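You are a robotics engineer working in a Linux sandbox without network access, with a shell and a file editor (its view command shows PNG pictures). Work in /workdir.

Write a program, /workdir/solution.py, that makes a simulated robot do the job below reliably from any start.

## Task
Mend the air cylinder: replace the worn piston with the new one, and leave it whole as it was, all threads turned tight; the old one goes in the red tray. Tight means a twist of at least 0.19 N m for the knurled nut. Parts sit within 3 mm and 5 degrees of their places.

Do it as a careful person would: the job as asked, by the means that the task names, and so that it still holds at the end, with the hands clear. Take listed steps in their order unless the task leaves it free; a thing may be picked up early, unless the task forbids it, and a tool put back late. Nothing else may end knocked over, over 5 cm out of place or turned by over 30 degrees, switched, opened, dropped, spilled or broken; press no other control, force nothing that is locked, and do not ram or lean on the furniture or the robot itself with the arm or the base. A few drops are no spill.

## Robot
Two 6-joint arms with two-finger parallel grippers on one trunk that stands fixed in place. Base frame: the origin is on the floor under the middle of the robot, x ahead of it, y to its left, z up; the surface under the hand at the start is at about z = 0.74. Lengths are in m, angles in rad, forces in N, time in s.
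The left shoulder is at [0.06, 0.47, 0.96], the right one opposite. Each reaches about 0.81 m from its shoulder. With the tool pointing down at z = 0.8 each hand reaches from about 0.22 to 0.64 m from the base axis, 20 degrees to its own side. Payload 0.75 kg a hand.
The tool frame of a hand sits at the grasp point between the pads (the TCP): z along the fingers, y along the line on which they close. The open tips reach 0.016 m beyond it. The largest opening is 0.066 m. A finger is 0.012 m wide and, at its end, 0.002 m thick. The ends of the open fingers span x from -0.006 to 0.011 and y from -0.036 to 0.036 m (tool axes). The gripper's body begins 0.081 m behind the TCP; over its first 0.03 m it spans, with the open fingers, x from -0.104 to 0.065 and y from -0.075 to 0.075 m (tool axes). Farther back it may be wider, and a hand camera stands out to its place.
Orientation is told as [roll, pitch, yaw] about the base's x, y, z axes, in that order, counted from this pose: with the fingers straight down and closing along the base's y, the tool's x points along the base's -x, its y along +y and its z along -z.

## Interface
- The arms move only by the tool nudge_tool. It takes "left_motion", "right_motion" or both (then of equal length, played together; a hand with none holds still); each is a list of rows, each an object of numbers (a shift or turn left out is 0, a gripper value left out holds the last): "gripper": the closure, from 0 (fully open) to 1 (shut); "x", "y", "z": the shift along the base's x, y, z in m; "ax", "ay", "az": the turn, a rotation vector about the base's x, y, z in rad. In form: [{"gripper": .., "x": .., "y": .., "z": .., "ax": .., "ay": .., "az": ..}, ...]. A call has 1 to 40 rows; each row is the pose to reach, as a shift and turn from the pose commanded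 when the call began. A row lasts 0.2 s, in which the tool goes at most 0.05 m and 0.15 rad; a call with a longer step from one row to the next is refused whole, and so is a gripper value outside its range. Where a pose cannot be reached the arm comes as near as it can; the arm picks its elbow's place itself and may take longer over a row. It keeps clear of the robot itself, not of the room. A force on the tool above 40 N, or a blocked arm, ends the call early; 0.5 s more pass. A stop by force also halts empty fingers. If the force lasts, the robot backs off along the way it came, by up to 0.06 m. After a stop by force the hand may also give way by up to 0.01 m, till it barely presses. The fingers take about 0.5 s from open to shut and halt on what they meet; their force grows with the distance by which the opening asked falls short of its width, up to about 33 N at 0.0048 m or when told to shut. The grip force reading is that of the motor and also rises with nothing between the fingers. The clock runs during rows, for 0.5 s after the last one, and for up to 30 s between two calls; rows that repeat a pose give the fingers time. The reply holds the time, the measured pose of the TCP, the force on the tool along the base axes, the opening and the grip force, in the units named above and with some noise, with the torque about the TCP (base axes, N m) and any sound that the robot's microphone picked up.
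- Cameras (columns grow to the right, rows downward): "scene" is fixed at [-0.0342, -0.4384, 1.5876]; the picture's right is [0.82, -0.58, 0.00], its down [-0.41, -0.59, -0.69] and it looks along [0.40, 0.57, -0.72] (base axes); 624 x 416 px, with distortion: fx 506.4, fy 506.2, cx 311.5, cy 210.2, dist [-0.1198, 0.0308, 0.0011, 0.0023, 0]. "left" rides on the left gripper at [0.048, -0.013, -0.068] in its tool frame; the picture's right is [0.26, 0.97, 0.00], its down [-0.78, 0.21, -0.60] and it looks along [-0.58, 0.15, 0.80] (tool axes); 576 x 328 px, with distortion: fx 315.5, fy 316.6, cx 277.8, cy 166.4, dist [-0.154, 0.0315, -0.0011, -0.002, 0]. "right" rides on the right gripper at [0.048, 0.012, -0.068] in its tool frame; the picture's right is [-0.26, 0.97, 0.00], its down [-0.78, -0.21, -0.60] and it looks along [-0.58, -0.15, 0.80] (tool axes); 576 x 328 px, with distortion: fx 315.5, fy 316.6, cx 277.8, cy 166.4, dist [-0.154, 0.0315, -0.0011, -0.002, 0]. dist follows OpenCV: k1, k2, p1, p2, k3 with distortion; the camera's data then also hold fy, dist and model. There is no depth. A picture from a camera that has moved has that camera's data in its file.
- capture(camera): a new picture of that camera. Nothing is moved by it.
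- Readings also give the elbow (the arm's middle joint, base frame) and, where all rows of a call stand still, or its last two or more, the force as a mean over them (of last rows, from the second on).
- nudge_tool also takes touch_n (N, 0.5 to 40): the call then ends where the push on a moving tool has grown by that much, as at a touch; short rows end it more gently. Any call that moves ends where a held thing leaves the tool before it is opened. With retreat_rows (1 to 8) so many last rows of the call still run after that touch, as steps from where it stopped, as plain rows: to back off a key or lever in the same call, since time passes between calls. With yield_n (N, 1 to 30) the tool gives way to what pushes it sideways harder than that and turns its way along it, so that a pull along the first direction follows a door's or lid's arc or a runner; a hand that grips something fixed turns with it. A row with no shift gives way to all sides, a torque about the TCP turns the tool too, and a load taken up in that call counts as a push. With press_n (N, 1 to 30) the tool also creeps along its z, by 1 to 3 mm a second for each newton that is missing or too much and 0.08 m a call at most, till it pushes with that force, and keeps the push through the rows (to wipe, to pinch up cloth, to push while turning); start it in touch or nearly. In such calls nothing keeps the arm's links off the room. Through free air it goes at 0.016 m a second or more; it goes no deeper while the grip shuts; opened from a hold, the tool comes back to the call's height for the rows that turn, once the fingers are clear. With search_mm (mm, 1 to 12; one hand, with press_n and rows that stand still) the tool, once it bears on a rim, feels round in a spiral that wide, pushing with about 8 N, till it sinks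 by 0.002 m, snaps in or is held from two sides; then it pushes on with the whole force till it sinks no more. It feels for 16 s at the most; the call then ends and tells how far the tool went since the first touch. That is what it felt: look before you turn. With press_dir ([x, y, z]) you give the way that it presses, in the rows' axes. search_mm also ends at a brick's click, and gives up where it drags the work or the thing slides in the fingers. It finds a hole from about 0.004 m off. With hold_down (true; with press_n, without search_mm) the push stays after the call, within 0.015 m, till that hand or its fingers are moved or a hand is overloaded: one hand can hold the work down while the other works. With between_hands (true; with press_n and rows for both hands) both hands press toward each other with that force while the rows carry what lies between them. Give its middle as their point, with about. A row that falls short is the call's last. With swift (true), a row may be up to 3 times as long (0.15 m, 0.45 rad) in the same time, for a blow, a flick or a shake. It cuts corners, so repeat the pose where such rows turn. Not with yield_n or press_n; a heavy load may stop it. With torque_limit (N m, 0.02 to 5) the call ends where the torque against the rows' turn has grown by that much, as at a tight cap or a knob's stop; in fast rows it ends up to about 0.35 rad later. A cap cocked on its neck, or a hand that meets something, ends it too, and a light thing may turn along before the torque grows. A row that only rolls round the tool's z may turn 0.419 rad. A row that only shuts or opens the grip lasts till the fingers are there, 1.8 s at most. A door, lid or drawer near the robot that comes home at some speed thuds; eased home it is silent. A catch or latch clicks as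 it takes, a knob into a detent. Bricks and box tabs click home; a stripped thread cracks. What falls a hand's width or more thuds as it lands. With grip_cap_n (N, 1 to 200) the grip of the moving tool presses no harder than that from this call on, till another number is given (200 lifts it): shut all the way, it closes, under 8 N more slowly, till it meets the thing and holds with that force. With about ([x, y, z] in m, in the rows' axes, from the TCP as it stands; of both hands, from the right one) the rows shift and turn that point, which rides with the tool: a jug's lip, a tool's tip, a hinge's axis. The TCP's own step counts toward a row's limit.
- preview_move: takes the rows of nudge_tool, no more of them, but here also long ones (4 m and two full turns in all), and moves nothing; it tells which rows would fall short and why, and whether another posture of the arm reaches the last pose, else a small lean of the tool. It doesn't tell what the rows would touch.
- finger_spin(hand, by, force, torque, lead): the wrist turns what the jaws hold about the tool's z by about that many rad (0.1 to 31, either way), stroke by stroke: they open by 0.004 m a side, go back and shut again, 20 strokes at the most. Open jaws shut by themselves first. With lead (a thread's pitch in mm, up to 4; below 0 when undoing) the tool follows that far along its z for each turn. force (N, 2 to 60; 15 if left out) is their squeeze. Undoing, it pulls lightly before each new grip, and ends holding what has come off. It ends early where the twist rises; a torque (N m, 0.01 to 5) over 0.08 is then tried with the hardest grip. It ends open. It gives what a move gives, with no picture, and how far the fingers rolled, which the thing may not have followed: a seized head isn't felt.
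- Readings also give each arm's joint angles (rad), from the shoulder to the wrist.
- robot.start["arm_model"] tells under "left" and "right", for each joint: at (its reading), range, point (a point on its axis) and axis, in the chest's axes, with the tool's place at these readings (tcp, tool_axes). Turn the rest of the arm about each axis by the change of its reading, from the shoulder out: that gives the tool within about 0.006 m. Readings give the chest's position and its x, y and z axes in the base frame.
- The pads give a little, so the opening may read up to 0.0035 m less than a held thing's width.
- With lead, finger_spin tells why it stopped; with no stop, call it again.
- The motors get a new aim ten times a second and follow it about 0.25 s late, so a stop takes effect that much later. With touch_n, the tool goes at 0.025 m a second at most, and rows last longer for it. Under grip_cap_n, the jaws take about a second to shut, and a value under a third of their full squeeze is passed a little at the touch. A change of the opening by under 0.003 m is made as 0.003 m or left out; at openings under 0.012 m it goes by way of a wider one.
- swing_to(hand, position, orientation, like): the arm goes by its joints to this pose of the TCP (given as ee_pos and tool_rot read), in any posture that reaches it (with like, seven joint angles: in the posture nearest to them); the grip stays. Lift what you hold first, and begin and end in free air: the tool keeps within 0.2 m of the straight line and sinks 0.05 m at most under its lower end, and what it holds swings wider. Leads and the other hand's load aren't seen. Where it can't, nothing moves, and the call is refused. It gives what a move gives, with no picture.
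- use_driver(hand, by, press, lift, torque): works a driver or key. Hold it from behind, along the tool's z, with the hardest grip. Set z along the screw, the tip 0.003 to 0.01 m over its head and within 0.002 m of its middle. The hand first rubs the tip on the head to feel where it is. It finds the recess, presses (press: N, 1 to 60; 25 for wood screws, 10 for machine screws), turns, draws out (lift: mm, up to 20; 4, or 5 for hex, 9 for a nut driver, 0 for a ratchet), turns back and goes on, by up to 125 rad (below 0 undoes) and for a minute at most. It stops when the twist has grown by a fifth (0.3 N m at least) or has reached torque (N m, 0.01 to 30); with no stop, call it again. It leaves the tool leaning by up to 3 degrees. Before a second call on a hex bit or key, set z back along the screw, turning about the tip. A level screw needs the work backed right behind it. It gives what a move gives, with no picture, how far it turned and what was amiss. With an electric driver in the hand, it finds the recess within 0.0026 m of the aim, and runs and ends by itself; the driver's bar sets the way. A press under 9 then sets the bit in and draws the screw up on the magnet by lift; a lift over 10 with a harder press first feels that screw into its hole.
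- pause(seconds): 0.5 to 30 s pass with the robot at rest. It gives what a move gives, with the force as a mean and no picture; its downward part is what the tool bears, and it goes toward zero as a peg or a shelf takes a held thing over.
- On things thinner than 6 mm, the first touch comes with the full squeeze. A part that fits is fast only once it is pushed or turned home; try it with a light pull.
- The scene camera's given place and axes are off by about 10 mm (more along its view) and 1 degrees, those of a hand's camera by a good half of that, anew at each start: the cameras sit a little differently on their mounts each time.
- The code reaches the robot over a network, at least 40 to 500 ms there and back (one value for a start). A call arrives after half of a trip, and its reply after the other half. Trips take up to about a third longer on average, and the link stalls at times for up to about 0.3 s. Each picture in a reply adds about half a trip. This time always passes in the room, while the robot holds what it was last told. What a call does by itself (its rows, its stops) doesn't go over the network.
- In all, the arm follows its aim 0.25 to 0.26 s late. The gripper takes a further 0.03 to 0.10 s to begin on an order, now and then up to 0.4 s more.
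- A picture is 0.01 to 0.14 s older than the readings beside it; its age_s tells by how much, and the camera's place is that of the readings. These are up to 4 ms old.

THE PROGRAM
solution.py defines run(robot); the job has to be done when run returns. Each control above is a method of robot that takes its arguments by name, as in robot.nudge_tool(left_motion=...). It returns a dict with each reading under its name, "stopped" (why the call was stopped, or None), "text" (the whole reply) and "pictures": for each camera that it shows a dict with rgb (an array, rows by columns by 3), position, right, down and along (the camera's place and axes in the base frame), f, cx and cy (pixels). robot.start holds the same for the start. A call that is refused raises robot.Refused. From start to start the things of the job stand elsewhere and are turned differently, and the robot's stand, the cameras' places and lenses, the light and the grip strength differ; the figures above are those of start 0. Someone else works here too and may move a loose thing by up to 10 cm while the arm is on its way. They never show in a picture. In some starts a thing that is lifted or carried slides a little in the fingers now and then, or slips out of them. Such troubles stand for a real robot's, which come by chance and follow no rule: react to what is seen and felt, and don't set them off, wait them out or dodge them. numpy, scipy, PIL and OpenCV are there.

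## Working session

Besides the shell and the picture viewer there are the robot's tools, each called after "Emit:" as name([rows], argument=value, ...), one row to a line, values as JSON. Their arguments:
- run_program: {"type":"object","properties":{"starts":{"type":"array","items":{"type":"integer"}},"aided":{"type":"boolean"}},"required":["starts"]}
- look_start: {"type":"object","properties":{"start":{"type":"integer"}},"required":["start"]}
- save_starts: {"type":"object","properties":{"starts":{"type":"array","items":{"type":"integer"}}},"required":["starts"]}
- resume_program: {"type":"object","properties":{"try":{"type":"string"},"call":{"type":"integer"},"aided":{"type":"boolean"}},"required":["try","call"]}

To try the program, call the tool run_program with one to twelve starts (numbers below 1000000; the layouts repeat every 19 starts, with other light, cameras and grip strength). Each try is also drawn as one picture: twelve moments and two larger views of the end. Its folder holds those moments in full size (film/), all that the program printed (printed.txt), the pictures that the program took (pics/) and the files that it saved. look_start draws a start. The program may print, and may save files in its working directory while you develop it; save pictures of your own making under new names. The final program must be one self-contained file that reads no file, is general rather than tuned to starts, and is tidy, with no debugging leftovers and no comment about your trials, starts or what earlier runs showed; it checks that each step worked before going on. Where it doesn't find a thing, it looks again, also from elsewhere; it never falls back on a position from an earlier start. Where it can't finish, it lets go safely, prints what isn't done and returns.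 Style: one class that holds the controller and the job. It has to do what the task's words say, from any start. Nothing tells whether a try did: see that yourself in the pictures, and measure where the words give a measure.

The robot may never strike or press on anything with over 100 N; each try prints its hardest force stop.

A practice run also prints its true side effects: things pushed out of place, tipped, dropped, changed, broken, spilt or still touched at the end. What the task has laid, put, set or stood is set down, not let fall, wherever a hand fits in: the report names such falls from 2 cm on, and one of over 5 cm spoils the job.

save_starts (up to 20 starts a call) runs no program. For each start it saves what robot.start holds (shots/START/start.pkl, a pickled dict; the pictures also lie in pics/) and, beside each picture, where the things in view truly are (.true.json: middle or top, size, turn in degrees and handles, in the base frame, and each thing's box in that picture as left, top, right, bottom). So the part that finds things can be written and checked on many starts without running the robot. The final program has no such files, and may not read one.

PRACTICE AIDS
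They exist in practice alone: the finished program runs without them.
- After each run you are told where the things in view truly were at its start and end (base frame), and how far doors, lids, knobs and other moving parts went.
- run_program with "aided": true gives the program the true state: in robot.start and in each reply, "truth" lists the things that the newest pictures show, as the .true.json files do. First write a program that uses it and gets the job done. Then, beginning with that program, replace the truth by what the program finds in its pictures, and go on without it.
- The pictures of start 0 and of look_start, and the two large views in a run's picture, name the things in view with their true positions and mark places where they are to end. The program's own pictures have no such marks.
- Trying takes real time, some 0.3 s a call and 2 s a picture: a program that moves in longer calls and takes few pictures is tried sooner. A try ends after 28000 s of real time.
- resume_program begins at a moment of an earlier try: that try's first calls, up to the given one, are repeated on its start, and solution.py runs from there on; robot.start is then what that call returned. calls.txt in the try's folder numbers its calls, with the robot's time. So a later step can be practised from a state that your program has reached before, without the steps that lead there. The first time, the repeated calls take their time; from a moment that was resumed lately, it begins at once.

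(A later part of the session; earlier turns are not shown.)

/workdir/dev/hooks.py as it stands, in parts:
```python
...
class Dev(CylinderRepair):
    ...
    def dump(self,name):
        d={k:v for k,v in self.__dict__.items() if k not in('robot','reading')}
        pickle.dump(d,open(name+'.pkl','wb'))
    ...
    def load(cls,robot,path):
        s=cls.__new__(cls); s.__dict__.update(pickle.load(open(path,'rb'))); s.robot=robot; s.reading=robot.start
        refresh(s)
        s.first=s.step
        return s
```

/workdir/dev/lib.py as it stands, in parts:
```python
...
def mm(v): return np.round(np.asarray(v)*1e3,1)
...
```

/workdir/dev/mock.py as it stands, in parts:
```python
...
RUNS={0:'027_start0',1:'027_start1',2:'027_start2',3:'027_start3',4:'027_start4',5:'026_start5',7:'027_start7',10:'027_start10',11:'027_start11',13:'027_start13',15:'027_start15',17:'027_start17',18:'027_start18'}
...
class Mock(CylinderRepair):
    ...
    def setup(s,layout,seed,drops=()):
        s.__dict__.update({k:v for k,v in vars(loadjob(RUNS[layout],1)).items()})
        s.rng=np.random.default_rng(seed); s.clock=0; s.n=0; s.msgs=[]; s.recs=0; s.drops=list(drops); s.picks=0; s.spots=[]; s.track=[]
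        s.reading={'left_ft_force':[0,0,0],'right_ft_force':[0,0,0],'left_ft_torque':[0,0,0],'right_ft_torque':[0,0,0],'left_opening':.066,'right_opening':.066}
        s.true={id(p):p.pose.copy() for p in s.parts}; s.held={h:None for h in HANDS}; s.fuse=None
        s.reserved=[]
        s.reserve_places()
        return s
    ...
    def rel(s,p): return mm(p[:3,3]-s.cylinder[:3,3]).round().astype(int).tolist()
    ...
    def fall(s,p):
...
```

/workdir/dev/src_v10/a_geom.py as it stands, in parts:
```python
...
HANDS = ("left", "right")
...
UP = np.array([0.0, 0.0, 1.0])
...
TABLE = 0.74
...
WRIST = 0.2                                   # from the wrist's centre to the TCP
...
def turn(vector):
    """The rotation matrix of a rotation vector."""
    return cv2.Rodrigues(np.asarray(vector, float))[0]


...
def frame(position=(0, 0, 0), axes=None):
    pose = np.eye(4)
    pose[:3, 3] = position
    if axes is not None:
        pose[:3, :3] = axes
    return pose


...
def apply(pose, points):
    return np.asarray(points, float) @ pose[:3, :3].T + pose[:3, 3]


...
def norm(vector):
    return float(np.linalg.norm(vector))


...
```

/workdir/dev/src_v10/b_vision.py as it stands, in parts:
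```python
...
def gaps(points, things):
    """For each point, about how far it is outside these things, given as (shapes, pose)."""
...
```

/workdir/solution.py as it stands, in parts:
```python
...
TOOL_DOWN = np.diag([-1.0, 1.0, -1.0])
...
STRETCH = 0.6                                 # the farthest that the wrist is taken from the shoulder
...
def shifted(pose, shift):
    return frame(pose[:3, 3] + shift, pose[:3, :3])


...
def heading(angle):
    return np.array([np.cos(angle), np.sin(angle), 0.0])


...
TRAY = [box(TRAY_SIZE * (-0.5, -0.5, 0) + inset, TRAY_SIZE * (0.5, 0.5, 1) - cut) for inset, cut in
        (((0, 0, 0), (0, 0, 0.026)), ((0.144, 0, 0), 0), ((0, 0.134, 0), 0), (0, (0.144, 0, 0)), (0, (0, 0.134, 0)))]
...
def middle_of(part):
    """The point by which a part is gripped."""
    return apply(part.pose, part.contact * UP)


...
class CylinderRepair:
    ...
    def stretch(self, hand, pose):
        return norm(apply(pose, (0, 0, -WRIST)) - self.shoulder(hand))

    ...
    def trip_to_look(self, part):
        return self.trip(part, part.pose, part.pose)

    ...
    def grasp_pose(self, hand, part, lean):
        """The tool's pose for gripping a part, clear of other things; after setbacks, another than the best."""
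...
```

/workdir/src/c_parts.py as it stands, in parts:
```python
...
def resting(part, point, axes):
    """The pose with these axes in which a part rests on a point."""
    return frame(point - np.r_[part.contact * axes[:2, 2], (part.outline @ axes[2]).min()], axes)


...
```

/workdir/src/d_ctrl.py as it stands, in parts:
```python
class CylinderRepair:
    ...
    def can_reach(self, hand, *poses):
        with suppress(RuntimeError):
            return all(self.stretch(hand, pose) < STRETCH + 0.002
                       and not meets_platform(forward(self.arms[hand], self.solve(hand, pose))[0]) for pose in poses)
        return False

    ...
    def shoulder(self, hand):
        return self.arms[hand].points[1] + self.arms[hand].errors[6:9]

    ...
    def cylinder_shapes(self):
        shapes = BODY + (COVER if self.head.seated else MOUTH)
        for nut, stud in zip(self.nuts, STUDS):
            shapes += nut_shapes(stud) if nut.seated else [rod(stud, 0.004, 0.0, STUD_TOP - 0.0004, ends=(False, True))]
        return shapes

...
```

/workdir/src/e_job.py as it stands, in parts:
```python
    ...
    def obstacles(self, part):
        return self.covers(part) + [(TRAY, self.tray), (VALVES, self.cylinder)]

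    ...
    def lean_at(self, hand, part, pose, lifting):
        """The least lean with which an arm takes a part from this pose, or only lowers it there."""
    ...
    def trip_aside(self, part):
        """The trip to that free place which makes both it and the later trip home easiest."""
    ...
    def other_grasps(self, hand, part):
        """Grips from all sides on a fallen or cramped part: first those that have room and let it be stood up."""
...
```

```bash
cd /workdir && cat dev/mock.py; grep -n "def hand_points" -A16 solution.py; grep -n "def can_reach" -B1 -A14 solution.py;  grep -n "def reachable" -A22 solution.py; grep -n "def cylinder_shapes" -A22 solution.py; grep -n "def travel" -B32 -A32 solution.py; grep -n -E "^(MAX_LEAN|TRIES|STRETCH|SWINGS|TIP)" solution.py; ls runs/*/*.pkl | awk -F/ '{print $2}' | sort -u | tail -30 | tr '\n' ' '
```

```text
exec(open('/workdir/dev/lib.py').read())
import traceback, copy
class Abort(Exception): pass
RUNS={0:'027_start0',1:'027_start1',2:'027_start2',3:'027_start3',4:'027_start4',5:'026_start5',7:'027_start7',10:'027_start10',11:'027_start11',13:'027_start13',15:'027_start15',17:'027_start17',18:'027_start18'}
for f in sorted(glob.glob('/workdir/runs/03*_start*/s1.pkl')+glob.glob('/workdir/runs/04*_start*/s1.pkl')):
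    RUNS[int(f.split('start')[-1].split('/')[0])%19]=f.split('/')[-2]
CAM=loadcap('027_start10',207)
class Mock(CylinderRepair):
    verbose=False
    def setup(s,layout,seed,drops=()):
        s.__dict__.update({k:v for k,v in vars(loadjob(RUNS[layout],1)).items()})
        s.rng=np.random.default_rng(seed); s.clock=0; s.n=0; s.msgs=[]; s.recs=0; s.drops=list(drops); s.picks=0; s.spots=[]; s.track=[]
        s.reading={'left_ft_force':[0,0,0],'right_ft_force':[0,0,0],'left_ft_torque':[0,0,0],'right_ft_torque':[0,0,0],'left_opening':.066,'right_opening':.066}
        s.true={id(p):p.pose.copy() for p in s.parts}; s.held={h:None for h in HANDS}; s.fuse=None
        s.reserved=[]
        s.reserve_places()
        return s
    def say(s,*a):
        s.msgs.append(' '.join(str(x) for x in a))
        if s.verbose: print('t=%d'%s.clock,*a)
    def rel(s,p): return mm(p[:3,3]-s.cylinder[:3,3]).round().astype(int).tolist()
    def read_pose(s,h): return forward(s.arms[h],s.arms[h].angles)[0]
    def anchor(s,h): a=s.arms[h]; a.command=s.holding_command(h,a.angles); s.clock+=1.5
    def things(s,but=None):
        return [('cyl',(BODY,s.cylinder)),('tray',(TRAY,s.tray))]+[(p.name,(p.shapes,s.true[id(p)])) for p in s.parts if p is not but]
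    def fall(s,p):
        P=s.true[id(p)]; T=[t for n,t in s.things(p)]
        for k in range(3000):
            st=p.stances[s.rng.choice(len(p.stances),p={4:[.15,.55,.1,.2],1:[1],3:[.6,.4,0],2:[1,0]}[len(p.stances)])][0]
            xy=P[:2,3]+s.rng.normal(size=2)*(.03 if p.name=='nut' else .008)*(1+k/100)
            z=TABLE
            if np.abs(xy-s.cylinder[:2,3]).max()<.045 and p.name=='nut': z=s.cylinder[2,3]
            if p.name!='nut' and apart(P,s.cylinder)<.005: s.true[id(p)]=s.cylinder@p.seat; return
            yaw=s.rng.uniform(0,6.3) if p is not s.head else bearing(P[:3,0])+s.rng.normal()*.15
            Q=resting(p,np.r_[xy,z],turn(yaw*UP)@turn((0,st,0)))
            if gaps(apply(Q,p.outline)+.001*UP,T).min()>0 and gaps(apply(Q,[p.contact*UP]),T).min()>.007 and s.inland[cell_of(np.r_[xy,0])]>.012: s.true[id(p)]=Q; return
    def come_to_rest(s,p):
        P=s.true[id(p)]
        if s.height_on_seat(p,P)<np.inf: s.true[id(p)]=raised(s.cylinder@p.seat,THREAD if p.name=='nut' else 0); return
        t=np.arccos(np.clip(P[2,2],-1,1))
        st=(0 if t<.6 else np.pi if t>2.4 else np.pi/2) if p.name=='nut' else 0 if t<.75 else 1.865
        ax=np.cross(UP,P[:3,2]); R=turn((st-t)*ax/max(norm(ax),1e-9))@P[:3,:3]
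        low=apply(P,p.outline)[:,2].min()
        if low>TABLE+.012: s.say('!! released high',p.name,mm(low-TABLE))
        at=apply(P,p.contact*UP) if p.name=='nut' or st else P[:3,3]
        s.true[id(p)]=resting(p,np.r_[at[:2],TABLE+TRAY_FLOOR*(apart(P,s.tray)<.05)],R)
    def send(s,h,commands,opening=None,**o):
        a=s.arms[h]; a.parked=False; s.n+=1; s.clock+=.8+.2*len(commands)+.6*(opening is not None); stopped=False
        if s.clock>3500: raise Abort('clock')
        if len(commands)+(opening is not None)>40: s.say('!! too many rows')
        if opening is not None:
            if opening>0:
                if s.held[h]:
                    p=s.held[h][0]; s.held[h]=None; s.come_to_rest(p); s.fuse=None
                s.reading[h+'_opening']=min(opening,.066)
            elif not s.held[h]:
                tool=s.true_pose(h); s.reading[h+'_opening']=0
                for p in s.parts:
                    c=apply(inverse(tool)@s.true[id(p)],p.contact*UP)
                    if p.width>s.reading[h+'_opening'] and abs(c[1])<.01 and abs(c[0]-.003)<.012 and -.02<c[2]<.018:
                        s.reading[h+'_opening']=p.width
                        if not (p.name=='nut' and s.height_on_seat(p,s.true[id(p)])<np.inf): s.held[h]=(p,inverse(tool)@s.true[id(p)])
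        if a.part and not s.held[h] and s.reading[h+'_opening']>0: s.true[id(a.part)]=a.part.pose.copy(); s.held[h]=(a.part,a.grip.copy())
        if not a.part and s.held[h] and s.held[h][0].name=='nut' and s.height_on_seat(s.held[h][0])<.009: p=s.held[h][0]; s.held[h]=None; s.come_to_rest(p)
        worst={}
        for k,c in enumerate(commands):
            way=pose_error(forward(a,c)[0],forward(a,a.command)[0])
            if norm(way[:3])>.05 or (norm(way[3:])>.15 and np.abs(c-a.command)[:5].max()>.03): s.say('!! long row',way)
            q=c-(s.holding_command(h,c)-c); fr=FRICTION+FRICTION_BY_MOMENT*s.moment(h,forward(a,q)[0],a.load); q=np.clip(a.angles,q-fr,q+fr)
            if meets_platform(shifted(forward(a,q)[0],(.008,0,0))): s.say('!! platform',h,s.where()); stopped=True; break
            a.angles=q; a.command=c; tool=s.true_pose(h)
            if s.held[h]: s.true[id(s.held[h][0])]=tool@s.held[h][1]; s.track.append((s.held[h][0].name,s.true[id(s.held[h][0])][:3,3]-s.cylinder[:3,3]))
            if tool[2,3]<.95 and (k%2==0 or k==len(commands)-1):
                pts=apply(tool,hand_points(s.reading[h+'_opening']+.002)); but=s.held[h][0] if s.held[h] else None
                for n,t in s.things(but):
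                    if norm(t[1][:2,3]-tool[:2,3])<.3:
                        worst[n]=min(worst.get(n,1),gaps(pts,[t]).min())
                        if but and apart(s.true[id(but)],s.cylinder@but.seat)>.006: worst['load-'+n]=min(worst.get('load-'+n,1),gaps(apply(s.true[id(but)],but.outline),[t]).min()+.002)
                worst['table']=min(worst.get('table',1),pts[:,2].min()-TABLE+.002)
            if s.fuse is not None and s.held[h]:
                s.fuse-=1
                if s.fuse<0:
                    p=s.held[h][0]; at=s.rel(s.true[id(p)]); s.held[h]=None; s.fall(p); s.fuse=None; s.reading[h+'_opening']=0; stopped=True
                    s.say('-- slip',p.name,at,'->',s.rel(s.true[id(p)]),round(np.degrees(np.arccos(np.clip(s.true[id(p)][2,2],-1,1))))); break
        for n,g in worst.items():
            if g<-.002: s.say('!! touch',h,n,mm(g),s.where())
        if a.part: a.part.pose=s.true_pose(h)@a.grip
        if stopped: s.anchor(h)
        if a.part and not s.holds(h,a.part):
            part,a.part,a.load=a.part,None,0.; s.note_fall(part); raise RuntimeError('the %s slipped'%part.name)
        return not stopped
    def where(s): return ' '.join(f.name for f in traceback.extract_stack() if f.filename=='<string>' and f.name not in('follow','move','attempt','persist','bring','cross'))[-60:]
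    def look(s,c): s.clock+=.6; return Record(camera=c,pose=s.camera_pose(c) if c in HANDS else None)
    def overview(s): return [s.look('scene')]+[s.look(h) for h in HANDS if s.arms[h].parked]
    def sees(s,v,p):
        if v.camera=='scene': return s.rng.random()<.5
        w=copy.copy(CAM); w.free=np.ones_like(CAM.free); add_fingers(w,s.mount(v.camera),s.opening(v.camera)); B=inverse(v.pose)
        E=visible_edges(w,p.shapes[p.sunk*(s.height_on_seat(p,s.true[id(p)])<1):],B@s.true[id(p)],[(sh,B@P) for n,(sh,P) in s.things(p)])
        return len(E)>(36 if p.name=='nut' else 45) and apply(B@s.true[id(p)],E[:,:3])[:,2].min()>0
    def sight_cylinder(s,v,search=False): return True
    def fit_near(s,v,p):
        if p.name=='nut' and s.height_on_seat(p,s.true[id(p)])<np.inf and s.height_on_seat(p)<np.inf: s.true[id(p)]=p.pose.copy()
        ok=norm(s.true[id(p)][:2,3]-p.pose[:2,3])<.025 and s.sees(v,p)
        if not ok: s.say('  not near',p.name,s.rel(p.pose),'seen' if s.sees(v,p) else 'unseen')
        return s.true[id(p)].copy() if ok else None
    def scan(s,v,p,wrong=(),stances=3): return s.true[id(p)].copy() if s.sees(v,p) else None
    def view_pose(s,h,point,d,*a):
        if d==.15: s.say('!! far look',h,s.where())
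        return super().view_pose(h,point,d,*a)
    def watch(s): s.clock+=3
    def find_tray(s,views): s.clock+=1
    def measure_grip(s,h): s.clock+=1; return s.look(h)
    def twist(s,h): return .31
    def pick(s,h,p,lean):
        s.picks+=1
        s.fuse=None
        if s.picks in s.drops: s.fuse=int(s.rng.integers(2,55))
        s.say('pick',p.name,h,'lean %.2f'%lean,s.rel(p.pose),round(np.degrees(np.arccos(np.clip(p.pose[2,2],-1,1))))); super().pick(h,p,lean)
    def set_down(s,h,place,yaw,*a,**k): s.spots.append((s.arms[h].part.shapes,place)); s.say('   down',s.rel(place),'swing %.1f'%wrap(yaw-s.outward(h,place[:3,3]))); super().set_down(h,place,yaw,*a,**k)
    def recover(s):
        s.recs+=1; s.say('-- recover' if 'slipped' in str(sys.exc_info()[1]) else '!! recover',sys.exc_info()[1],' '.join(f.name for f in traceback.extract_tb(sys.exc_info()[2]))[-70:])
        if s.recs>14: raise Abort('recs')
        super().recover()
    def go(s,first=1,last=7):
        try:
            for n,f in s.steps()[first:last]: f()
            return 'ok'
        except (RuntimeError,Abort) as e: return 'FAIL %s'%e
def trial(layout,seed,drops=(),verbose=False,last=7):
    s=Mock.__new__(Mock).setup(layout,seed,drops); s.verbose=verbose; t=time.time(); r=s.go(1,last)
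    print('== layout',layout,'seed',seed,'drops',drops,r,'clock %d'%s.clock,'picks',s.picks,'cpu %.0f'%(time.time()-t),flush=True)
    return s,r
if sys.argv[0].endswith('mock.py'):
    for l in map(int,sys.argv[1:]): trial(l,0,verbose=True)
177:def hand_points(opening):
178-    """Points on the underside of hand and wrist in the tool frame, the four corners of the fingertips first."""
179-    sections = ((0.016, -0.0017, 0.0082, 0.002), (0.0, -0.007, 0.012, 0.009),
180-                (-0.016, -0.014, 0.016, 0.017), (-0.04, -0.023, 0.025, 0.027))
181-    fingers = [(x, side * (opening / 2 + out), z) for z, *across, out in sections for x in across for side in (-1, 1)]
182-    camera = product((0.04, 0.052, 0.064), np.linspace(-0.03, 0.03, 5), [-0.056])
183-    rail = product(np.linspace(-0.03, 0.065, 7), np.linspace(-0.077, 0.077, 11), [-0.072])
184-    block = product(np.linspace(-0.112, -0.04, 6), np.linspace(-0.05, 0.05, 7), [-0.09])
185-    wrist = [0.05 * way - back * UP for way in COMPASS for back in np.arange(0.12, 0.25, 0.02)]
186-    return np.array([*fingers, *camera, *rail, *block, *wrist])
187-
188-
189-def meets_platform(tool):
190-    """Whether the hand comes too near to the platform that carries the arms."""
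191-    points = apply(tool, [(0, 0, -0.083), (-0.06, 0, -0.154)])
192-    return (points[:, 0] < np.interp(points[:, 2], (0.8, 0.9, 0.93), (0.255, 0.215, 0.0))).any()
193-
868-
869:    def can_reach(self, hand, *poses):
870-        with suppress(RuntimeError):
871-            return all(self.stretch(hand, pose) < STRETCH + 0.002
872-                       and not meets_platform(forward(self.arms[hand], self.solve(hand, pose))[0]) for pose in poses)
873-        return False
874-
875-    def opening(self, hand):
876-        return self.reading[hand + "_opening"]
877-
878-    def shoulder(self, hand):
879-        return self.arms[hand].points[1] + self.arms[hand].errors[6:9]
880-
881-    def outward(self, hand, point):
882-        """The bearing of a point from the arm's shoulder."""
883-        return bearing(point - self.shoulder(hand))
906:    def reachable(self, hand, pose, about=None):
907-        """The pose, leant outward about a point as far as the arm's reach requires."""
908-        about = pose[:3, 3] if about is None else about
909-        axis = np.cross(heading(self.outward(hand, about)), UP)
910-        for lean in np.arange(0, 1.2, 0.004):
911-            leant = turned_about(pose, about, lean * axis)
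912-            if self.stretch(hand, leant) < STRETCH + 0.001 and self.wrist_bend(hand, leant) < WRIST_BEND:
913-                return leant
914-        raise RuntimeError("a place is out of the %s arm's reach" % hand)
915-
916-    # ------------------------------------------------------------------------------ motion
917-
918-    def send(self, hand, commands, opening=None, **options):
919-        """Play joint commands as rows of tool poses, after a row for a new opening; tells whether all ran."""
920-        arm = self.arms[hand]
921-        origin, rows, last = forward(arm, arm.command)[0], [], np.zeros(3)
922-        if opening is not None:
923-            rows.append({"gripper": float(np.clip(1 - opening / FULL_OPENING, 0, 1))})
924-        for command in commands:
925-            step = pose_error(forward(arm, command)[0], origin)
926-            other = step[3:] * (1 - 2 * np.pi / max(norm(step[3:]), 1e-9))
927-            last = step[3:] = min(step[3:].copy(), other, key=lambda vector: norm(vector - last))
928-            rows.append(dict(zip(("x", "y", "z", "ax", "ay", "az"), step.tolist())))
1138:    def cylinder_shapes(self):
1139-        shapes = BODY + (COVER if self.head.seated else MOUTH)
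1140-        for nut, stud in zip(self.nuts, STUDS):
1141-            shapes += nut_shapes(stud) if nut.seated else [rod(stud, 0.004, 0.0, STUD_TOP - 0.0004, ends=(False, True))]
1142-        return shapes
1143-
1144-    def loose_shapes(self, but=None):
1145-        return [(part.shapes, part.pose) for part in self.parts
1146-                if part.pose is not None and not part.seated and part is not but]
1147-
1148-    def sight_cylinder(self, view, search=False):
1149-        """Fit the cylinder in a hand's picture and improve that arm's calibration by it."""
1150-        hand, arm, shapes = view.camera, self.arms[view.camera], self.cylinder_shapes()
1151-        expected = inverse(view.pose) @ self.cylinder
1152-        jacobian = self.sensitivity(hand, view.angles)
1153-        noise = np.diag(np.array([0.0003] * 3 + [0.0012] * 3) ** 2)
1154-        spread = 4 * jacobian @ arm.covariance @ jacobian.T + 25 * noise
1155-        covers = [(other, inverse(view.pose) @ pose) for other, pose in self.loose_shapes()]
1156-
1157-        def edges_at(pose):
1158-            return visible_edges(view, shapes, pose, covers)
1159-
1160-        def best(guesses, windows=(10, 8, 6, 4, 3, 2, 2)):
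981-            if not self.send(hand, commands[first:first + 39], None if first else opening):
982-                if arm.load:
983-                    arm.strength = min(arm.strength, max(self.moment(hand, self.read_pose(hand), arm.load) - 0.06, 1.0))
984-                raise RuntimeError("the %s arm was held up" % hand)
985-        if learn and not arm.load:
986-            arm.sag += 0.1 * np.clip(angles - arm.angles, -0.01, 0.01)
987-
988-    def move(self, hand, *goals, speed=0.12, **options):
989-        """Go straight from goal to goal, easing in and out."""
990-        starts = (self.true_pose(hand),) + goals
991-        self.follow(hand, [pose for a, b in zip(starts, goals) for pose in eased(a, b, speed)], **options)
992-
993-    def rise(self, hand, height, speed=0.08, **options):
994-        self.move(hand, self.reachable(hand, raised(self.true_pose(hand), height)), speed=speed, **options)
995-
996-    def roll(self, hand, angle, step=0.4, rise=0.0, **options):
997-        """Turn the wrist's last joint to this angle, the rest of the arm only rising."""
998-        arm = self.arms[hand]
999-        goal = np.r_[backward(arm, raised(forward(arm, arm.command)[0], rise), arm.command)[0][:5], angle]
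1000-        count = int(abs(angle - arm.command[5]) / step) + 1
1001-        return self.send(hand, list(np.linspace(arm.command, goal, count + 1)[1:]), **options)
1002-
1003-    def set_opening(self, hand, opening):
1004-        self.send(hand, [], opening)
1005-
1006-    def make_way(self, hand):
1007-        """Put one arm to work, and the other out of its way."""
1008-        for other in HANDS:
1009-            if other != hand and self.cylinder is not None:
1010-                self.park(other)
1011-        self.arms[hand].parked = False
1012-
1013:    def travel(self, hand, goal, opening=None):
1014-        self.make_way(hand)
1015-        self.cross(hand, goal, opening)
1016-
1017-    def cross(self, hand, goal, opening=None):
1018-        """Go to a pose above all that stands on the bench; a nut, which would bounce far, goes round the cylinder."""
1019-        arm, start = self.arms[hand], self.true_pose(hand)
1020-        skirt = arm.part is not None and arm.part.name == "nut"
1021-        lowest = apply(arm.grip, arm.part.outline) if arm.part else np.array([TIP * UP])
1022-        others = [part for part in self.parts if part.pose is not None and part is not arm.part]
1023-        tops = [heights_of(part).max() for part in others if not (skirt and self.on_axis(part))]
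1024-        overhang = -min((lowest @ pose[2, :3]).min() for pose in (start, goal))
1025-        height = max([TABLE + HEAD_TOP + STUD_TOP] + tops) + 0.018 + overhang
1026-        winding, way = self.solve(hand, goal)[5], [goal]
1027-        unwind = abs(winding - arm.angles[5]) > 1.2
1028-        if apart(start, goal) > 0.03 or angle_between(start, goal) > 0.6 or unwind:
1029-            if start[2, 3] < height - 0.005:
1030-                self.rise(hand, height - start[2, 3], 0.12)
1031-            if goal[2, 3] < height - 0.005:
1032-                way.insert(0, self.reachable(hand, raised(goal, height - goal[2, 3])))
1033-            self.anchor(hand)
1034-        if unwind:
1035-            self.roll(hand, winding)
1036-        if skirt:
1037-            way[:1] = self.way_round(hand, self.true_pose(hand), way[0])
1038-        self.move(hand, *way, speed=0.15, opening=opening, learn=True)
1039-
1040-    def detour(self, hand, start, goal):
1041-        """The poses that bend a straight way round the cylinder, the goal last."""
1042-        poses = [between(start, goal, share) for share in np.linspace(0, 1, 12)]
1043-        nearest = min(poses, key=lambda pose: apart(pose, self.cylinder))
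1044-        distance = apart(nearest, self.cylinder)
1045-        if distance > 0.078 or nearest is poses[0] or nearest is poses[-1]:
17:TRIES = 12
27:TIP = 0.016                                   # from the TCP to the fingers' ends
32:STRETCH = 0.6                                 # the farthest that the wrist is taken from the shoulder
35:MAX_LEAN = 0.65                               # beyond it, a part is set down on the way and gripped anew
45:SWINGS = np.array([0.0, -0.5, 0.5, -1.0, 1.0, -1.5, 1.5, -2.1, 2.1, -2.7, 2.7])     # turns of the hand to choose from
036_start3 036_start7 037_start152 037_start153 037_start154 037_start156 037_start158 037_start160 037_start161 037_start163 037_start164 037_start165 037_start168 037_start170 042_start171 042_start172 042_start173 042_start175 042_start176 042_start178 042_start181 042_start183 042_start185 042_start186 042_start188 042_start189 044_start189 045_start188 046_start172 047_start158 
```

```bash
cd /workdir && cat > /tmp/c220.py <<'E'
exec(open('/workdir/dev/mock.py').read())
s=Mock.__new__(Mock).setup(11,0)
print(s.cylinder[:3,3], RUNS[11])
s.tray=frame((0.567+s.cylinder[0,3]-.476,0.013+s.cylinder[1,3]+.16,TABLE),turn(np.radians(-113+90)*UP)); print(s.tray[:3,3])
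p=s.nuts[1]; p.seated=False; p.dropped=True
for tilt,az in ((0.87,np.pi/2),(0.5,np.pi/2),(0.87,0),(0.87,np.pi),(1.57,np.pi/2),(1.57,0),(0,0),(np.pi,0),(2.6,np.pi/2),(2.6,-np.pi/2)):
    p.pose=resting(p,np.r_[s.cylinder[:2,3]+(.035,.087),TABLE],turn(az*UP)@turn((0,tilt,0)))
    out=[]
    for h in HANDS:
        things=s.obstacles(p); n=0; nr=0; best=-1
        for g in s.other_grasps(h,p):
            if s.can_reach(h,g):
                nr+=1; r=gaps(apply(g,p.hand[4:]),things).min(); rc=gaps(apply(g,p.hand),[(s.cylinder_shapes(),s.cylinder)]).min()
                n+= r>.002 and rc>=0; best=max(best,min(r,rc))
        out.append((h,'lean %.2f'%s.lean_at(h,p,p.pose,True),nr,n,mm(best)))
    t=s.trip_aside(p)
    print(tilt,round(az,1),out,t.hand,round(t.cost,2))
E
python3 /tmp/c220.py; python3 - <<'E'
import json
d=json.load(open('/workdir/runs/048_start220/pics/240_right.json')); print({k:d[k] for k in ('position','along')})
E
```

```text
[ 0.4673 -0.1716  0.838 ] 037_start163
[0.5583 0.0014 0.74  ]
0.87 1.6 [('left', 'lean 0.57', 0, 0, np.float64(-1000.0)), ('right', 'lean 0.00', 40, np.int64(0), np.float64(-2.9))] right 0.17
0.5 1.6 [('left', 'lean 0.56', 0, 0, np.float64(-1000.0)), ('right', 'lean 0.01', 44, np.int64(0), np.float64(-4.2))] right 0.18
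0.87 0 [('left', 'lean 0.50', 4, np.int64(0), np.float64(-2.3)), ('right', 'lean 0.00', 40, np.int64(0), np.float64(-5.2))] right 0.17
0.87 3.1 [('left', 'lean 0.57', 0, 0, np.float64(-1000.0)), ('right', 'lean 0.06', 30, np.int64(0), np.float64(-6.7))] right 0.24
1.57 1.6 [('left', 'lean 0.59', 4, np.int64(3), np.float64(5.2)), ('right', 'lean 0.00', 38, np.int64(0), np.float64(-5.8))] right 0.17
1.57 0 [('left', 'lean 0.49', 2, np.int64(0), np.float64(-5.4)), ('right', 'lean 0.00', 38, np.int64(0), np.float64(-5.4))] right 0.17
0 0 [('left', 'lean 0.53', 10, np.int64(2), np.float64(3.7)), ('right', 'lean 0.03', 52, np.int64(0), np.float64(-4.0))] right 0.2
3.141592653589793 0 [('left', 'lean 0.53', 10, np.int64(1), np.float64(2.4)), ('right', 'lean 0.03', 52, np.int64(0), np.float64(-4.1))] right 0.2
2.6 1.6 [('left', 'lean 0.56', 7, np.int64(3), np.float64(3.9)), ('right', 'lean 0.01', 32, np.int64(0), np.float64(-1.2))] right 0.18
2.6 -1.6 [('left', 'lean 0.51', 0, 0, np.float64(-1000.0)), ('right', 'lean 0.05', 42, np.int64(0), np.float64(-5.2))] right 0.22
{'position': [0.5127, -0.022, 0.8809], 'along': [-0.02, -0.6226, -0.7823]}
```

```bash
cd /workdir && cp -r src dev/src_v11 && cat > /tmp/stat.py <<'E'
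exec(open('/workdir/dev/mock.py').read())
import collections
def usable(s,h,p):
    try:
        g=s.grasp_pose(h,p,s.lean_at(h,p,p.pose,True))
    except RuntimeError: return False
    return gaps(apply(g,p.hand),[(s.cylinder_shapes(),s.cylinder)]).min()>=0 and s.can_reach(h,g)
tot=collections.Counter()
for l in map(int,sys.argv[1:]):
    s=Mock.__new__(Mock).setup(l,0); c=collections.Counter(); bad=[]
    for k in range(16):
        p=s.nuts[k%4]; keep=p.pose; p.seated=False; p.dropped=True
        over=s.cylinder@p.seat
        s.true[id(p)]=shifted(over,(0,np.copysign(s.rng.uniform(.02,.07),over[1,3]-s.cylinder[1,3]),0))
        start=s.true[id(p)].copy()
        while True:
            s.true[id(p)]=start.copy(); s.fall(p)
            if s.true[id(p)][2,3]<.8: break
        p.pose=s.true[id(p)]
        h=s.trip_to_look(p).hand; o=[x for x in HANDS if x!=h][0]
        r='ok' if usable(s,h,p) else 'other' if usable(s,o,p) else 'none'
        c[r]+=1
        if r!='ok': bad.append((r,h[0],s.rel(p.pose)[:2],round(np.degrees(np.arccos(p.pose[2,2].clip(-1,1))))))
        p.pose=s.true[id(p)]=keep; p.seated=True; p.dropped=False
    print(l,dict(c),bad,flush=True); tot+=c
print(tot)
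E
(timeout 200 python3 /tmp/stat.py 0 1 2 3 4 8 > /tmp/s1.txt 2>&1 &  timeout 200 python3 /tmp/stat.py 10 11 12 13 16 17 > /tmp/s2.txt 2>&1; wait); cat /tmp/s1.txt /tmp/s2.txt; grep -n "def holds" -A8 solution.py; grep -n "def note_fall" -A22 solution.py; grep -n "^def slant" -A6 solution.py; grep -n "^def tool_pose" -A8 solution.py;  grep -n "def view_pose" -A18 solution.py
```

```text
0 {'ok': 14, 'none': 2} [('none', 'l', [56, 87], 90), ('none', 'l', [23, 108], 0)]
1 {'ok': 15, 'none': 1} [('none', 'r', [84, -31], 90)]
2 {'ok': 14, 'none': 2} [('none', 'r', [56, 87], 90), ('none', 'r', [84, -31], 90)]
3 {'ok': 13, 'none': 3} [('none', 'l', [84, 56], 180), ('none', 'l', [20, 91], 90), ('none', 'l', [69, 28], 90)]
4 {'ok': 15, 'none': 1} [('none', 'r', [84, -32], 90)]
8 {'ok': 16} []
Counter({'ok': 87, 'none': 9})
10 {'ok': 11, 'none': 3, 'other': 2} [('none', 'r', [56, 87], 90), ('other', 'r', [34, 97], 90), ('other', 'r', [-32, 95], 90), ('none', 'l', [67, 93], 180), ('none', 'l', [64, 97], 180)]
11 {'ok': 13, 'none': 2, 'other': 1} [('none', 'r', [29, 79], 180), ('other', 'r', [0, 96], 90), ('none', 'r', [48, 69], 180)]
12 {'ok': 10, 'none': 5, 'other': 1} [('none', 'l', [86, 63], 180), ('other', 'r', [-32, 98], 90), ('none', 'l', [92, 83], 180), ('none', 'r', [68, 64], 90), ('none', 'r', [65, 34], 50), ('none', 'r', [-27, 90], 50)]
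13 {'ok': 12, 'none': 3, 'other': 1} [('none', 'r', [55, 87], 90), ('other', 'r', [33, 97], 90), ('none', 'r', [14, 74], 90), ('none', 'r', [85, -30], 90)]
16 {'ok': 13, 'none': 3} [('none', 'l', [56, 87], 90), ('none', 'l', [-32, 95], 90), ('none', 'l', [68, 28], 90)]
17 {'ok': 14, 'none': 2} [('none', 'r', [77, -64], 0), ('none', 'r', [84, -31], 90)]
Counter({'ok': 73, 'none': 18, 'other': 5})
948:    def holds(self, hand, part):
949-        return 0.6 * part.width < self.opening(hand) < part.width + 0.0025
950-
951-    def holding_command(self, hand, angles):
952-        """The command under which the arm rests at these angles with its load."""
953-        arm = self.arms[hand]
954-        pose, jacobian = forward(arm, angles)
955-        return angles + arm.sag + SAG_BY_MOMENT * self.moment(hand, pose, 0.0) + jacobian[2] * arm.load / STIFFNESS
956-
942:    def note_fall(self, part):
943-        """Expect a part that has left the fingers on what was under it."""
944-        height = self.cylinder[2, 3] + part.ledge if apart(part.pose, self.cylinder) < 0.06 else TABLE - part.foot
945-        part.pose = levelled(part.pose, min(height, part.pose[2, 3]))
946-        part.dropped = True
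947-
948-    def holds(self, hand, part):
949-        return 0.6 * part.width < self.opening(hand) < part.width + 0.0025
950-
951-    def holding_command(self, hand, angles):
952-        """The command under which the arm rests at these angles with its load."""
953-        arm = self.arms[hand]
954-        pose, jacobian = forward(arm, angles)
955-        return angles + arm.sag + SAG_BY_MOMENT * self.moment(hand, pose, 0.0) + jacobian[2] * arm.load / STIFFNESS
956-
957-    def anchor(self, hand):
958-        """Give the arm an absolute aim where it stands, so that its commanded pose is known exactly."""
959-        arm = self.arms[hand]
960-        arm.command = self.holding_command(hand, arm.angles)
961-        pose = forward(arm, arm.command)[0]
962-        with suppress(RuntimeError):
963-            self.call("swing_to", hand=hand, position=pose[:3, 3].tolist(),
964-                      orientation=Rotation.from_matrix(pose[:3, :3] @ TOOL_DOWN).as_euler("xyz").tolist(),
163:def slant(grip):
164-    """The tool's lean at which a part that it holds like this is upright."""
165-    return float(np.arctan2(-grip[0, 2], -grip[2, 2]))
166-
167-
168-def yaw_of(tool):
169-    return bearing(tool[:3, 1]) - np.pi / 2
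172:def tool_pose(position, yaw, lean=0.0):
173-    """Fingers down, with the camera looking and the fingertips leaning toward yaw."""
174-    return frame(position, turn(lean * np.cross(heading(yaw), UP)) @ turn(yaw * UP) @ TOOL_DOWN)
175-
176-
177-def hand_points(opening):
178-    """Points on the underside of hand and wrist in the tool frame, the four corners of the fingertips first."""
179-    sections = ((0.016, -0.0017, 0.0082, 0.002), (0.0, -0.007, 0.012, 0.009),
180-                (-0.016, -0.014, 0.016, 0.017), (-0.04, -0.023, 0.025, 0.027))
1179:    def view_pose(self, hand, point, distance, swing=0.0, lean=0.0):
1180-        """A tool pose from which the camera sees the point clear of the fingers."""
1181-        out = self.outward(hand, point)
1182-        pose = turned_about(tool_pose(point, out + swing), point, lean * np.cross(heading(out), UP))
1183-        pose = pose @ frame((0.3 * distance + 0.012, 0, -distance))
1184-        return self.reachable(hand, raised(pose, 0.01), point) @ frame((0, 0, 0.01))
1185-
1186-    def calibrate_arm(self, hand):
1187-        """Look at the cylinder from several sides; tells whether it was there."""
1188-        arm = self.arms[hand]
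1189-        for distance, swing, lean in ((0.14, 0, 0.1), (0.12, 0.9, 0), (0.13, 0, 0.3), (0.12, -0.9, 0),
1190-                                      (0.17, 0.4, 0.2), (0.17, -0.4, 0)):
1191-            if len(arm.sightings) < 4:
1192-                self.travel(hand, self.view_pose(hand, self.cylinder[:3, 3], distance, swing, lean))
1193-                view = self.look(hand)
1194-                if self.sight_cylinder(view, search=True) and len(arm.sightings) > 2:
1195-                    self.note_bench(view)
1196-        return len(arm.sightings) > 2
1197-
```

```bash
cd /workdir && grep -n "^def gaps" -A16 solution.py; grep -n "def stretch" -A22 solution.py; grep -n "def solve" -A14 solution.py; cat > /tmp/stat2.py <<'E'
exec(open('/workdir/dev/mock.py').read())
import collections
def usable(s,h,p):
    try:
        g=s.grasp_pose(h,p,s.lean_at(h,p,p.pose,True))
    except RuntimeError: return False
    return gaps(apply(g,p.hand),[(s.cylinder_shapes(),s.cylinder)]).min()>=0 and s.can_reach(h,g)
cases=[]
for l in map(int,sys.argv[2:]):
    s=Mock.__new__(Mock).setup(l,l+100); c=collections.Counter(); bad=[]
    for k in range(28):
        p=s.nuts[k%4]; keep=p.pose; p.seated=False; p.dropped=True
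        over=s.cylinder@p.seat
        s.true[id(p)]=shifted(over,(0,np.copysign(s.rng.uniform(.0,.07),over[1,3]-s.cylinder[1,3]),0))
        start=s.true[id(p)].copy()
        while True:
            s.true[id(p)]=start.copy(); s.fall(p)
            if s.true[id(p)][2,3]<.8: break
        p.pose=s.true[id(p)]
        h=s.trip_to_look(p).hand
        if not usable(s,h,p): cases.append((l,k%4,p.pose.copy()))
        p.pose=s.true[id(p)]=keep; p.seated=True; p.dropped=False
pickle.dump(cases,open(sys.argv[1],'wb')); print(len(cases))
E
(timeout 200 python3 /tmp/stat2.py /tmp/ca1.pkl 0 1 2 3 4 8 > /tmp/s1.txt 2>&1 &  timeout 200 python3 /tmp/stat2.py /tmp/ca2.pkl 10 11 12 13 16 17 > /tmp/s2.txt 2>&1; wait); cat /tmp/s1.txt /tmp/s2.txt
cat > /tmp/srch.py <<'E'
exec(open('/workdir/dev/mock.py').read())
rng=np.random.default_rng(0); N=6000
lean=np.sqrt(rng.uniform(0,1,N))*.95; az=rng.uniform(0,6.283,N); yaw=rng.uniform(0,6.283,N)
R=np.array([turn(l*heading(a))@turn(y*UP)@TOOL_DOWN for l,a,y in zip(lean,az,yaw)])
for l,k,pose in pickle.load(open(sys.argv[1],'rb'))[:14]:
    s=Mock.__new__(Mock).setup(l,0); p=s.nuts[k]; p.seated=False; p.pose=pose; p.dropped=True
    mid=middle_of(p); off=np.c_[rng.choice([-.003,.003,.009],N),np.zeros(N),np.full(N,.012)]
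    pos=mid-np.einsum('nij,nj->ni',R,off)
    pts=np.einsum('nij,kj->nki',R,p.hand)+pos[:,None]
    ok=(pts[:,:4,2].min(1)>TABLE+.0)&(pts[:,4:,2].min(1)>TABLE+.003)
    idx=np.flatnonzero(ok); g=gaps(pts[idx],[(s.cylinder_shapes(),s.cylinder)]).min(1); gt=gaps(pts[idx],[(TRAY,s.tray)]).min(1)
    out=[]
    for h in HANDS:
        b=[-99,-99,-99,-99]
        for j in np.argsort(-g):
            if g[j]<-.008: break
            i=idx[j]; P=frame(pos[i],R[i])
            if s.stretch(h,P)<STRETCH+.002 and s.can_reach(h,P):
                d=abs(R[i][:,1]@pose[:3,2]); c=0 if d<.3 else 1 if d>.93 else 2
                b[c]=max(b[c],round(g[j]*1e3)); b[3]=max(b[3],round(min(g[j],gt[j])*1e3))
        out.append(b)
    print(l,s.rel(pose)[:2],round(np.degrees(np.arccos(pose[2,2].clip(-1,1)))),'perp/end/any/withtray L',out[0],'R',out[1],flush=True)
E
(timeout 100 python3 /tmp/srch.py /tmp/ca1.pkl > /tmp/s1.txt 2>&1 &  timeout 100 python3 /tmp/srch.py /tmp/ca2.pkl > /tmp/s2.txt 2>&1; wait); cat /tmp/s1.txt /tmp/s2.txt
```

```text
332:def gaps(points, things):
333-    """For each point, about how far it is outside these things, given as (shapes, pose)."""
334-    least = np.inf
335-    for shapes, pose in things:
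336-        local = apply(inverse(pose), points)
337-        for shape in shapes:
338-            if shape.planes is not None:
339-                least = np.minimum(least, (local @ shape.planes.T - shape.reach).max(-1))
340-    return least
341-
342-
343-def finger_edges(opening):
344-    """The straight edges of both fingertips in the tool frame."""
345-    lines = [((0.0087, 0.0030, 0.0135), (0.0132, 0.0128, -0.0090), 0.0018),
346-             ((-0.0001, 0.0, 0.0161), (0.0066, 0.0, 0.0160), 0.0011),
347-             ((-0.0196, 0.0049, -0.0339), (-0.0022, 0.0001, 0.0148), 0.0026)]
348-    edges = []
885:    def stretch(self, hand, pose):
886-        return norm(apply(pose, (0, 0, -WRIST)) - self.shoulder(hand))
887-
888-    def wrist_bend(self, hand, pose):
889-        wrist = apply(pose, (0, 0, -WRIST)) - self.shoulder(hand)
890-        out, up = elbow_for(norm(wrist[:2]), wrist[2])
891-        forearm = wrist - out * heading(bearing(wrist)) - up * UP
892-        return np.arccos(np.clip(forearm @ pose[:3, 2] / norm(forearm), -1, 1))
893-
894-    def moment(self, hand, pose, load):
895-        wrist, tip = apply(pose, [(0, 0, -WRIST), (0, 0, 0)]) - self.arms[hand].points[1]
896-        return shoulder_moment(norm(wrist[:2]), wrist[2], norm(tip[:2]), load)
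897-
898-    def least_lean(self, hand, point, load=0.0):
899-        """How far the fingers must lean outward to lift a load at a point; below zero where there is some to spare."""
900-        away, leans = point - self.shoulder(hand), np.arange(-0.2, 1.0, 0.005)
901-        out, up = norm(away[:2]) - WRIST * np.sin(leans), away[2] + WRIST * np.cos(leans)
902-        moment = shoulder_moment(out, up, norm(away[:2]), load)
903-        excess = np.maximum(np.hypot(out, up) - STRETCH, moment - self.arms[hand].strength)
904-        return float(leans[excess < 0].min(initial=1.0 + max(excess[-1], 0)))
905-
906-    def reachable(self, hand, pose, about=None):
907-        """The pose, leant outward about a point as far as the arm's reach requires."""
860:    def solve(self, hand, goal, near=None):
861-        """The joint readings at which the tool truly has this pose; without near, the wrist is wound as needed."""
862-        arm = self.arms[hand]
863-        for start in [np.r_[arm.angles[:5], roll] for roll in (0, -2, 2)] if near is None else [near]:
864-            angles, error = backward(arm, shifted(goal, -arm.errors[6:9]), start + arm.errors[:6])
865-            if error < 1e-3:
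866-                return angles - arm.errors[:6]
867-        raise RuntimeError("a pose is out of the %s arm's reach" % hand)
868-
869-    def can_reach(self, hand, *poses):
870-        with suppress(RuntimeError):
871-            return all(self.stretch(hand, pose) < STRETCH + 0.002
872-                       and not meets_platform(forward(self.arms[hand], self.solve(hand, pose))[0]) for pose in poses)
873-        return False
874-
25
38
0 [18, 78] 90 perp/end/any/withtray L [9, 6, 15, 9] R [-4, -4, -4, -4]
10 [88, 104] 90 perp/end/any/withtray L [30, 16, 25, 5] R [-1, -2, 0, 0]
```

```bash
cd /workdir && cat > /tmp/srch.py <<'E'
import os; os.environ['OMP_NUM_THREADS']=os.environ['OPENBLAS_NUM_THREADS']='1'
exec(open('/workdir/dev/mock.py').read())
Mock.reserve_places=lambda s:None
rng=np.random.default_rng(0); N=5000
lean=np.sqrt(rng.uniform(0,1,N))*.95; az=rng.uniform(0,6.283,N); yaw=rng.uniform(0,6.283,N)
R=np.array([turn(l*heading(a))@turn(y*UP)@TOOL_DOWN for l,a,y in zip(lean,az,yaw)])
t0=time.time()
for l,k,pose in pickle.load(open(sys.argv[1],'rb')):
    s=Mock.__new__(Mock).setup(l,0); p=s.nuts[k]; p.seated=False; p.pose=pose; p.dropped=True
    mid=middle_of(p); off=np.c_[rng.choice([-.003,.003,.009],N),np.zeros(N),np.full(N,.012)]
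    pos=mid-np.einsum('nij,nj->ni',R,off)
    pts=np.einsum('nij,kj->nki',R,p.hand)+pos[:,None]
    ok=(pts[:,:4,2].min(1)>TABLE+.0)&(pts[:,4:,2].min(1)>TABLE+.003)
    out=[]
    for h in HANDS:
        idx=np.flatnonzero(ok&(np.linalg.norm(pos-WRIST*R[:,:,2]-s.shoulder(h),axis=1)<STRETCH))
        q=pts[idx]; near=(np.abs(q[...,:2]-s.cylinder[:2,3]).max(-1)<.09)&(q[...,2]<.92); G=np.full(q.shape[:2],.02); G[near]=gaps(q[near],[(s.cylinder_shapes(),s.cylinder),(s.worn.shapes,s.worn.pose)]); g=G.min(1,initial=.02)
        near=q[...,2]<TABLE+.04; G[near]=np.minimum(G[near],gaps(q[near],[(TRAY,s.tray)])); gt=G.min(1,initial=.02)
        d=np.abs(R[idx,:,1]@pose[:3,2])
        out.append([round(1e3*x.max(initial=-.099)) for x in (g[d<.3],g[d>.93],g,gt[d<.3],gt)])
    print(l,s.rel(pose)[:2],round(np.degrees(np.arccos(pose[2,2].clip(-1,1)))),'L',out[0],'R',out[1],flush=True)
print(time.time()-t0)
E
(timeout 40 python3 /tmp/srch.py /tmp/ca1.pkl > /tmp/s1.txt 2>&1 &  timeout 40 python3 /tmp/srch.py /tmp/ca2.pkl > /tmp/s2.txt 2>&1; wait); echo perp end any perp+tray any+tray; cat /tmp/s1.txt /tmp/s2.txt
```

```text
perp end any perp+tray any+tray
0 [18, 78] 90 L [9, 6, 14, 5, 8] R [-3, -5, -1, -3, -1]
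0 [-38, 94] 90 L [9, 20, 20, 6, 18] R [6, 9, 9, 6, 9]
0 [-4, 96] 90 L [17, 20, 20, 6, 17] R [5, -2, 6, 3, 3]
0 [-70, -41] 180 L [3, -99, 3, 3, 3] R [3, -99, 3, 3, 3]
0 [21, 97] 90 L [20, 20, 20, 3, 9] R [-2, -2, -2, -2, -2]
0 [63, 97] 90 L [9, 20, 20, 1, 10] R [-5, -7, -4, -5, -4]
0 [-103, 23] 0 L [20, -99, 20, 20, 20] R [20, -99, 20, 20, 20]
1 [74, 16] 90 L [-99, -9, -9, -99, -9] R [-5, -3, -3, -5, -3]
1 [87, 79] 90 L [-99, 11, 12, -99, 4] R [-7, -14, -6, -7, -6]
1 [49, 93] 0 L [18, -99, 18, 12, 12] R [-2, -99, -2, -2, -2]
1 [80, 70] 90 L [9, -5, 20, 7, 7] R [-8, -11, -8, -8, -8]
1 [77, 36] 180 L [-5, -99, -5, -5, -5] R [-6, -99, -6, -6, -6]
1 [46, 111] 180 L [20, -99, 20, 4, 4] R [-1, -99, -1, -3, -3]
2 [64, 49] 90 L [-2, -99, 0, -2, 0] R [2, 4, 9, 2, 9]
3 [88, 40] 90 L [20, 16, 20, 3, 8] R [-8, -15, -8, -8, -8]
3 [77, 1] 0 L [2, -99, 2, -1, -1] R [1, -99, 1, 1, 1]
3 [95, 39] 90 L [17, 12, 17, 4, 7] R [-11, -8, -6, -11, -6]
4 [62, -47] 90 L [-10, -7, -3, -10, -3] R [1, -1, 2, 1, 2]
4 [76, -9] 180 L [-6, -99, -6, -6, -6] R [-8, -99, -8, -8, -8]
4 [85, -11] 90 L [3, -1, 3, 3, 3] R [-6, -3, -2, -6, -2]
8 [36, 88] 180 L [4, -99, 4, 2, 2] R [-7, -99, -7, -7, -7]
8 [66, 68] 0 L [5, -99, 7, 4, 5] R [-5, -99, -5, -5, -5]
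8 [122, 62] 90 L [10, 20, 20, 0, 13] R [-8, -3, 0, -8, 0]
8 [67, 38] 0 L [-1, -99, 0, -2, 0] R [-4, -99, -3, -4, -3]
8 [104, 43] 50 L [15, -1, 15, 5, 5] R [1, -99, 1, 1, 1]
17.52297282218933
10 [88, 104] 90 L [20, 15, 20, 1, 7] R [1, -2, 1, 0, 0]
10 [-9, 96] 50 L [20, -99, 20, 18, 19] R [20, -11, 20, 18, 19]
10 [-37, 94] 0 L [20, -99, 20, 20, 20] R [14, -99, 14, 14, 14]
10 [68, 85] 90 L [20, 10, 20, 3, 6] R [-2, -2, 1, -2, 1]
10 [40, 88] 0 L [14, -99, 14, 8, 8] R [0, -99, 0, 0, 0]
10 [-22, 108] 90 L [20, 20, 20, 20, 20] R [20, 20, 20, 19, 20]
10 [4, 90] 50 L [12, 10, 14, 2, 10] R [2, 5, 5, 0, 5]
10 [65, -16] 50 L [-21, -99, -21, -21, -21] R [4, -10, 8, 4, 8]
11 [6, 79] 90 L [9, 20, 20, 4, 13] R [8, 0, 15, 4, 12]
11 [60, 76] 0 L [11, -99, 12, 0, 0] R [1, -99, 1, 0, 0]
11 [10, 57] 90 L [9, -2, 9, 7, 7] R [3, -2, 3, 3, 3]
11 [105, 52] 90 L [-99, -99, -99, -99, -99] R [-4, -4, -3, -4, -3]
11 [-4, 87] 90 L [13, 9, 19, 10, 13] R [10, 9, 13, 10, 12]
11 [82, 77] 90 L [-99, -99, 7, -99, 1] R [-4, -3, -3, -4, -3]
11 [6, 67] 50 L [7, -99, 14, 7, 8] R [7, -8, 7, 7, 7]
11 [-2, 74] 90 L [20, 7, 20, 12, 14] R [17, 7, 17, 11, 11]
11 [109, 54] 180 L [-99, -99, -99, -99, -99] R [0, -99, 0, -3, -3]
12 [-26, 108] 90 L [16, 20, 20, 16, 16] R [12, 15, 18, 12, 15]
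12 [-38, 110] 90 L [20, 10, 20, 15, 15] R [17, 10, 17, 15, 15]
12 [118, 9] 90 L [-99, -99, -99, -99, -99] R [0, -5, 0, 0, 0]
12 [-25, 114] 90 L [20, 20, 20, 14, 16] R [16, 16, 20, 11, 16]
12 [93, 40] 90 L [-99, -7, 5, -99, 2] R [-6, -8, -6, -6, -6]
12 [60, 66] 90 L [4, 7, 9, 0, 3] R [-7, -8, -6, -7, -6]
12 [-31, 107] 0 L [20, -99, 20, 14, 15] R [15, -99, 18, 14, 15]
12 [98, 3] 90 L [-99, -99, -22, -99, -22] R [3, -3, 3, 3, 3]
12 [72, 37] 50 L [-7, -13, 2, -7, 0] R [-6, -9, -5, -6, -5]
12 [77, 12] 0 L [-11, -99, -11, -11, -11] R [-3, -99, -1, -3, -1]
13 [44, 86] 0 L [12, -99, 12, 7, 7] R [-1, -99, 0, -1, 0]
13 [-20, 86] 0 L [13, -99, 13, 9, 9] R [9, -99, 9, 8, 8]
13 [73, 99] 180 L [20, -99, 20, 3, 3] R [-1, -99, -1, -1, -1]
13 [81, 77] 90 L [12, 15, 15, 3, 7] R [-4, -5, -4, -4, -4]
13 [55, 78] 90 L [15, 9, 15, 4, 7] R [-5, -1, -1, -5, -1]
16 [85, 70] 90 L [14, 20, 20, 5, 9] R [-24, -14, -13, -24, -13]
16 [74, 24] 0 L [2, -99, 2, 1, 1] R [-5, -99, -4, -5, -4]
16 [-6, 90] 90 L [10, 17, 17, 3, 10] R [-4, -7, -4, -4, -4]
17 [102, 38] 90 L [20, 7, 20, 20, 20] R [-1, 11, 11, -1, 11]
17 [62, -46] 90 L [-13, -15, -13, -13, -13] R [12, 5, 14, 12, 14]
17 [99, -50] 0 L [-13, -99, -13, -13, -13] R [20, -99, 20, 20, 20]
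25.329127311706543
```

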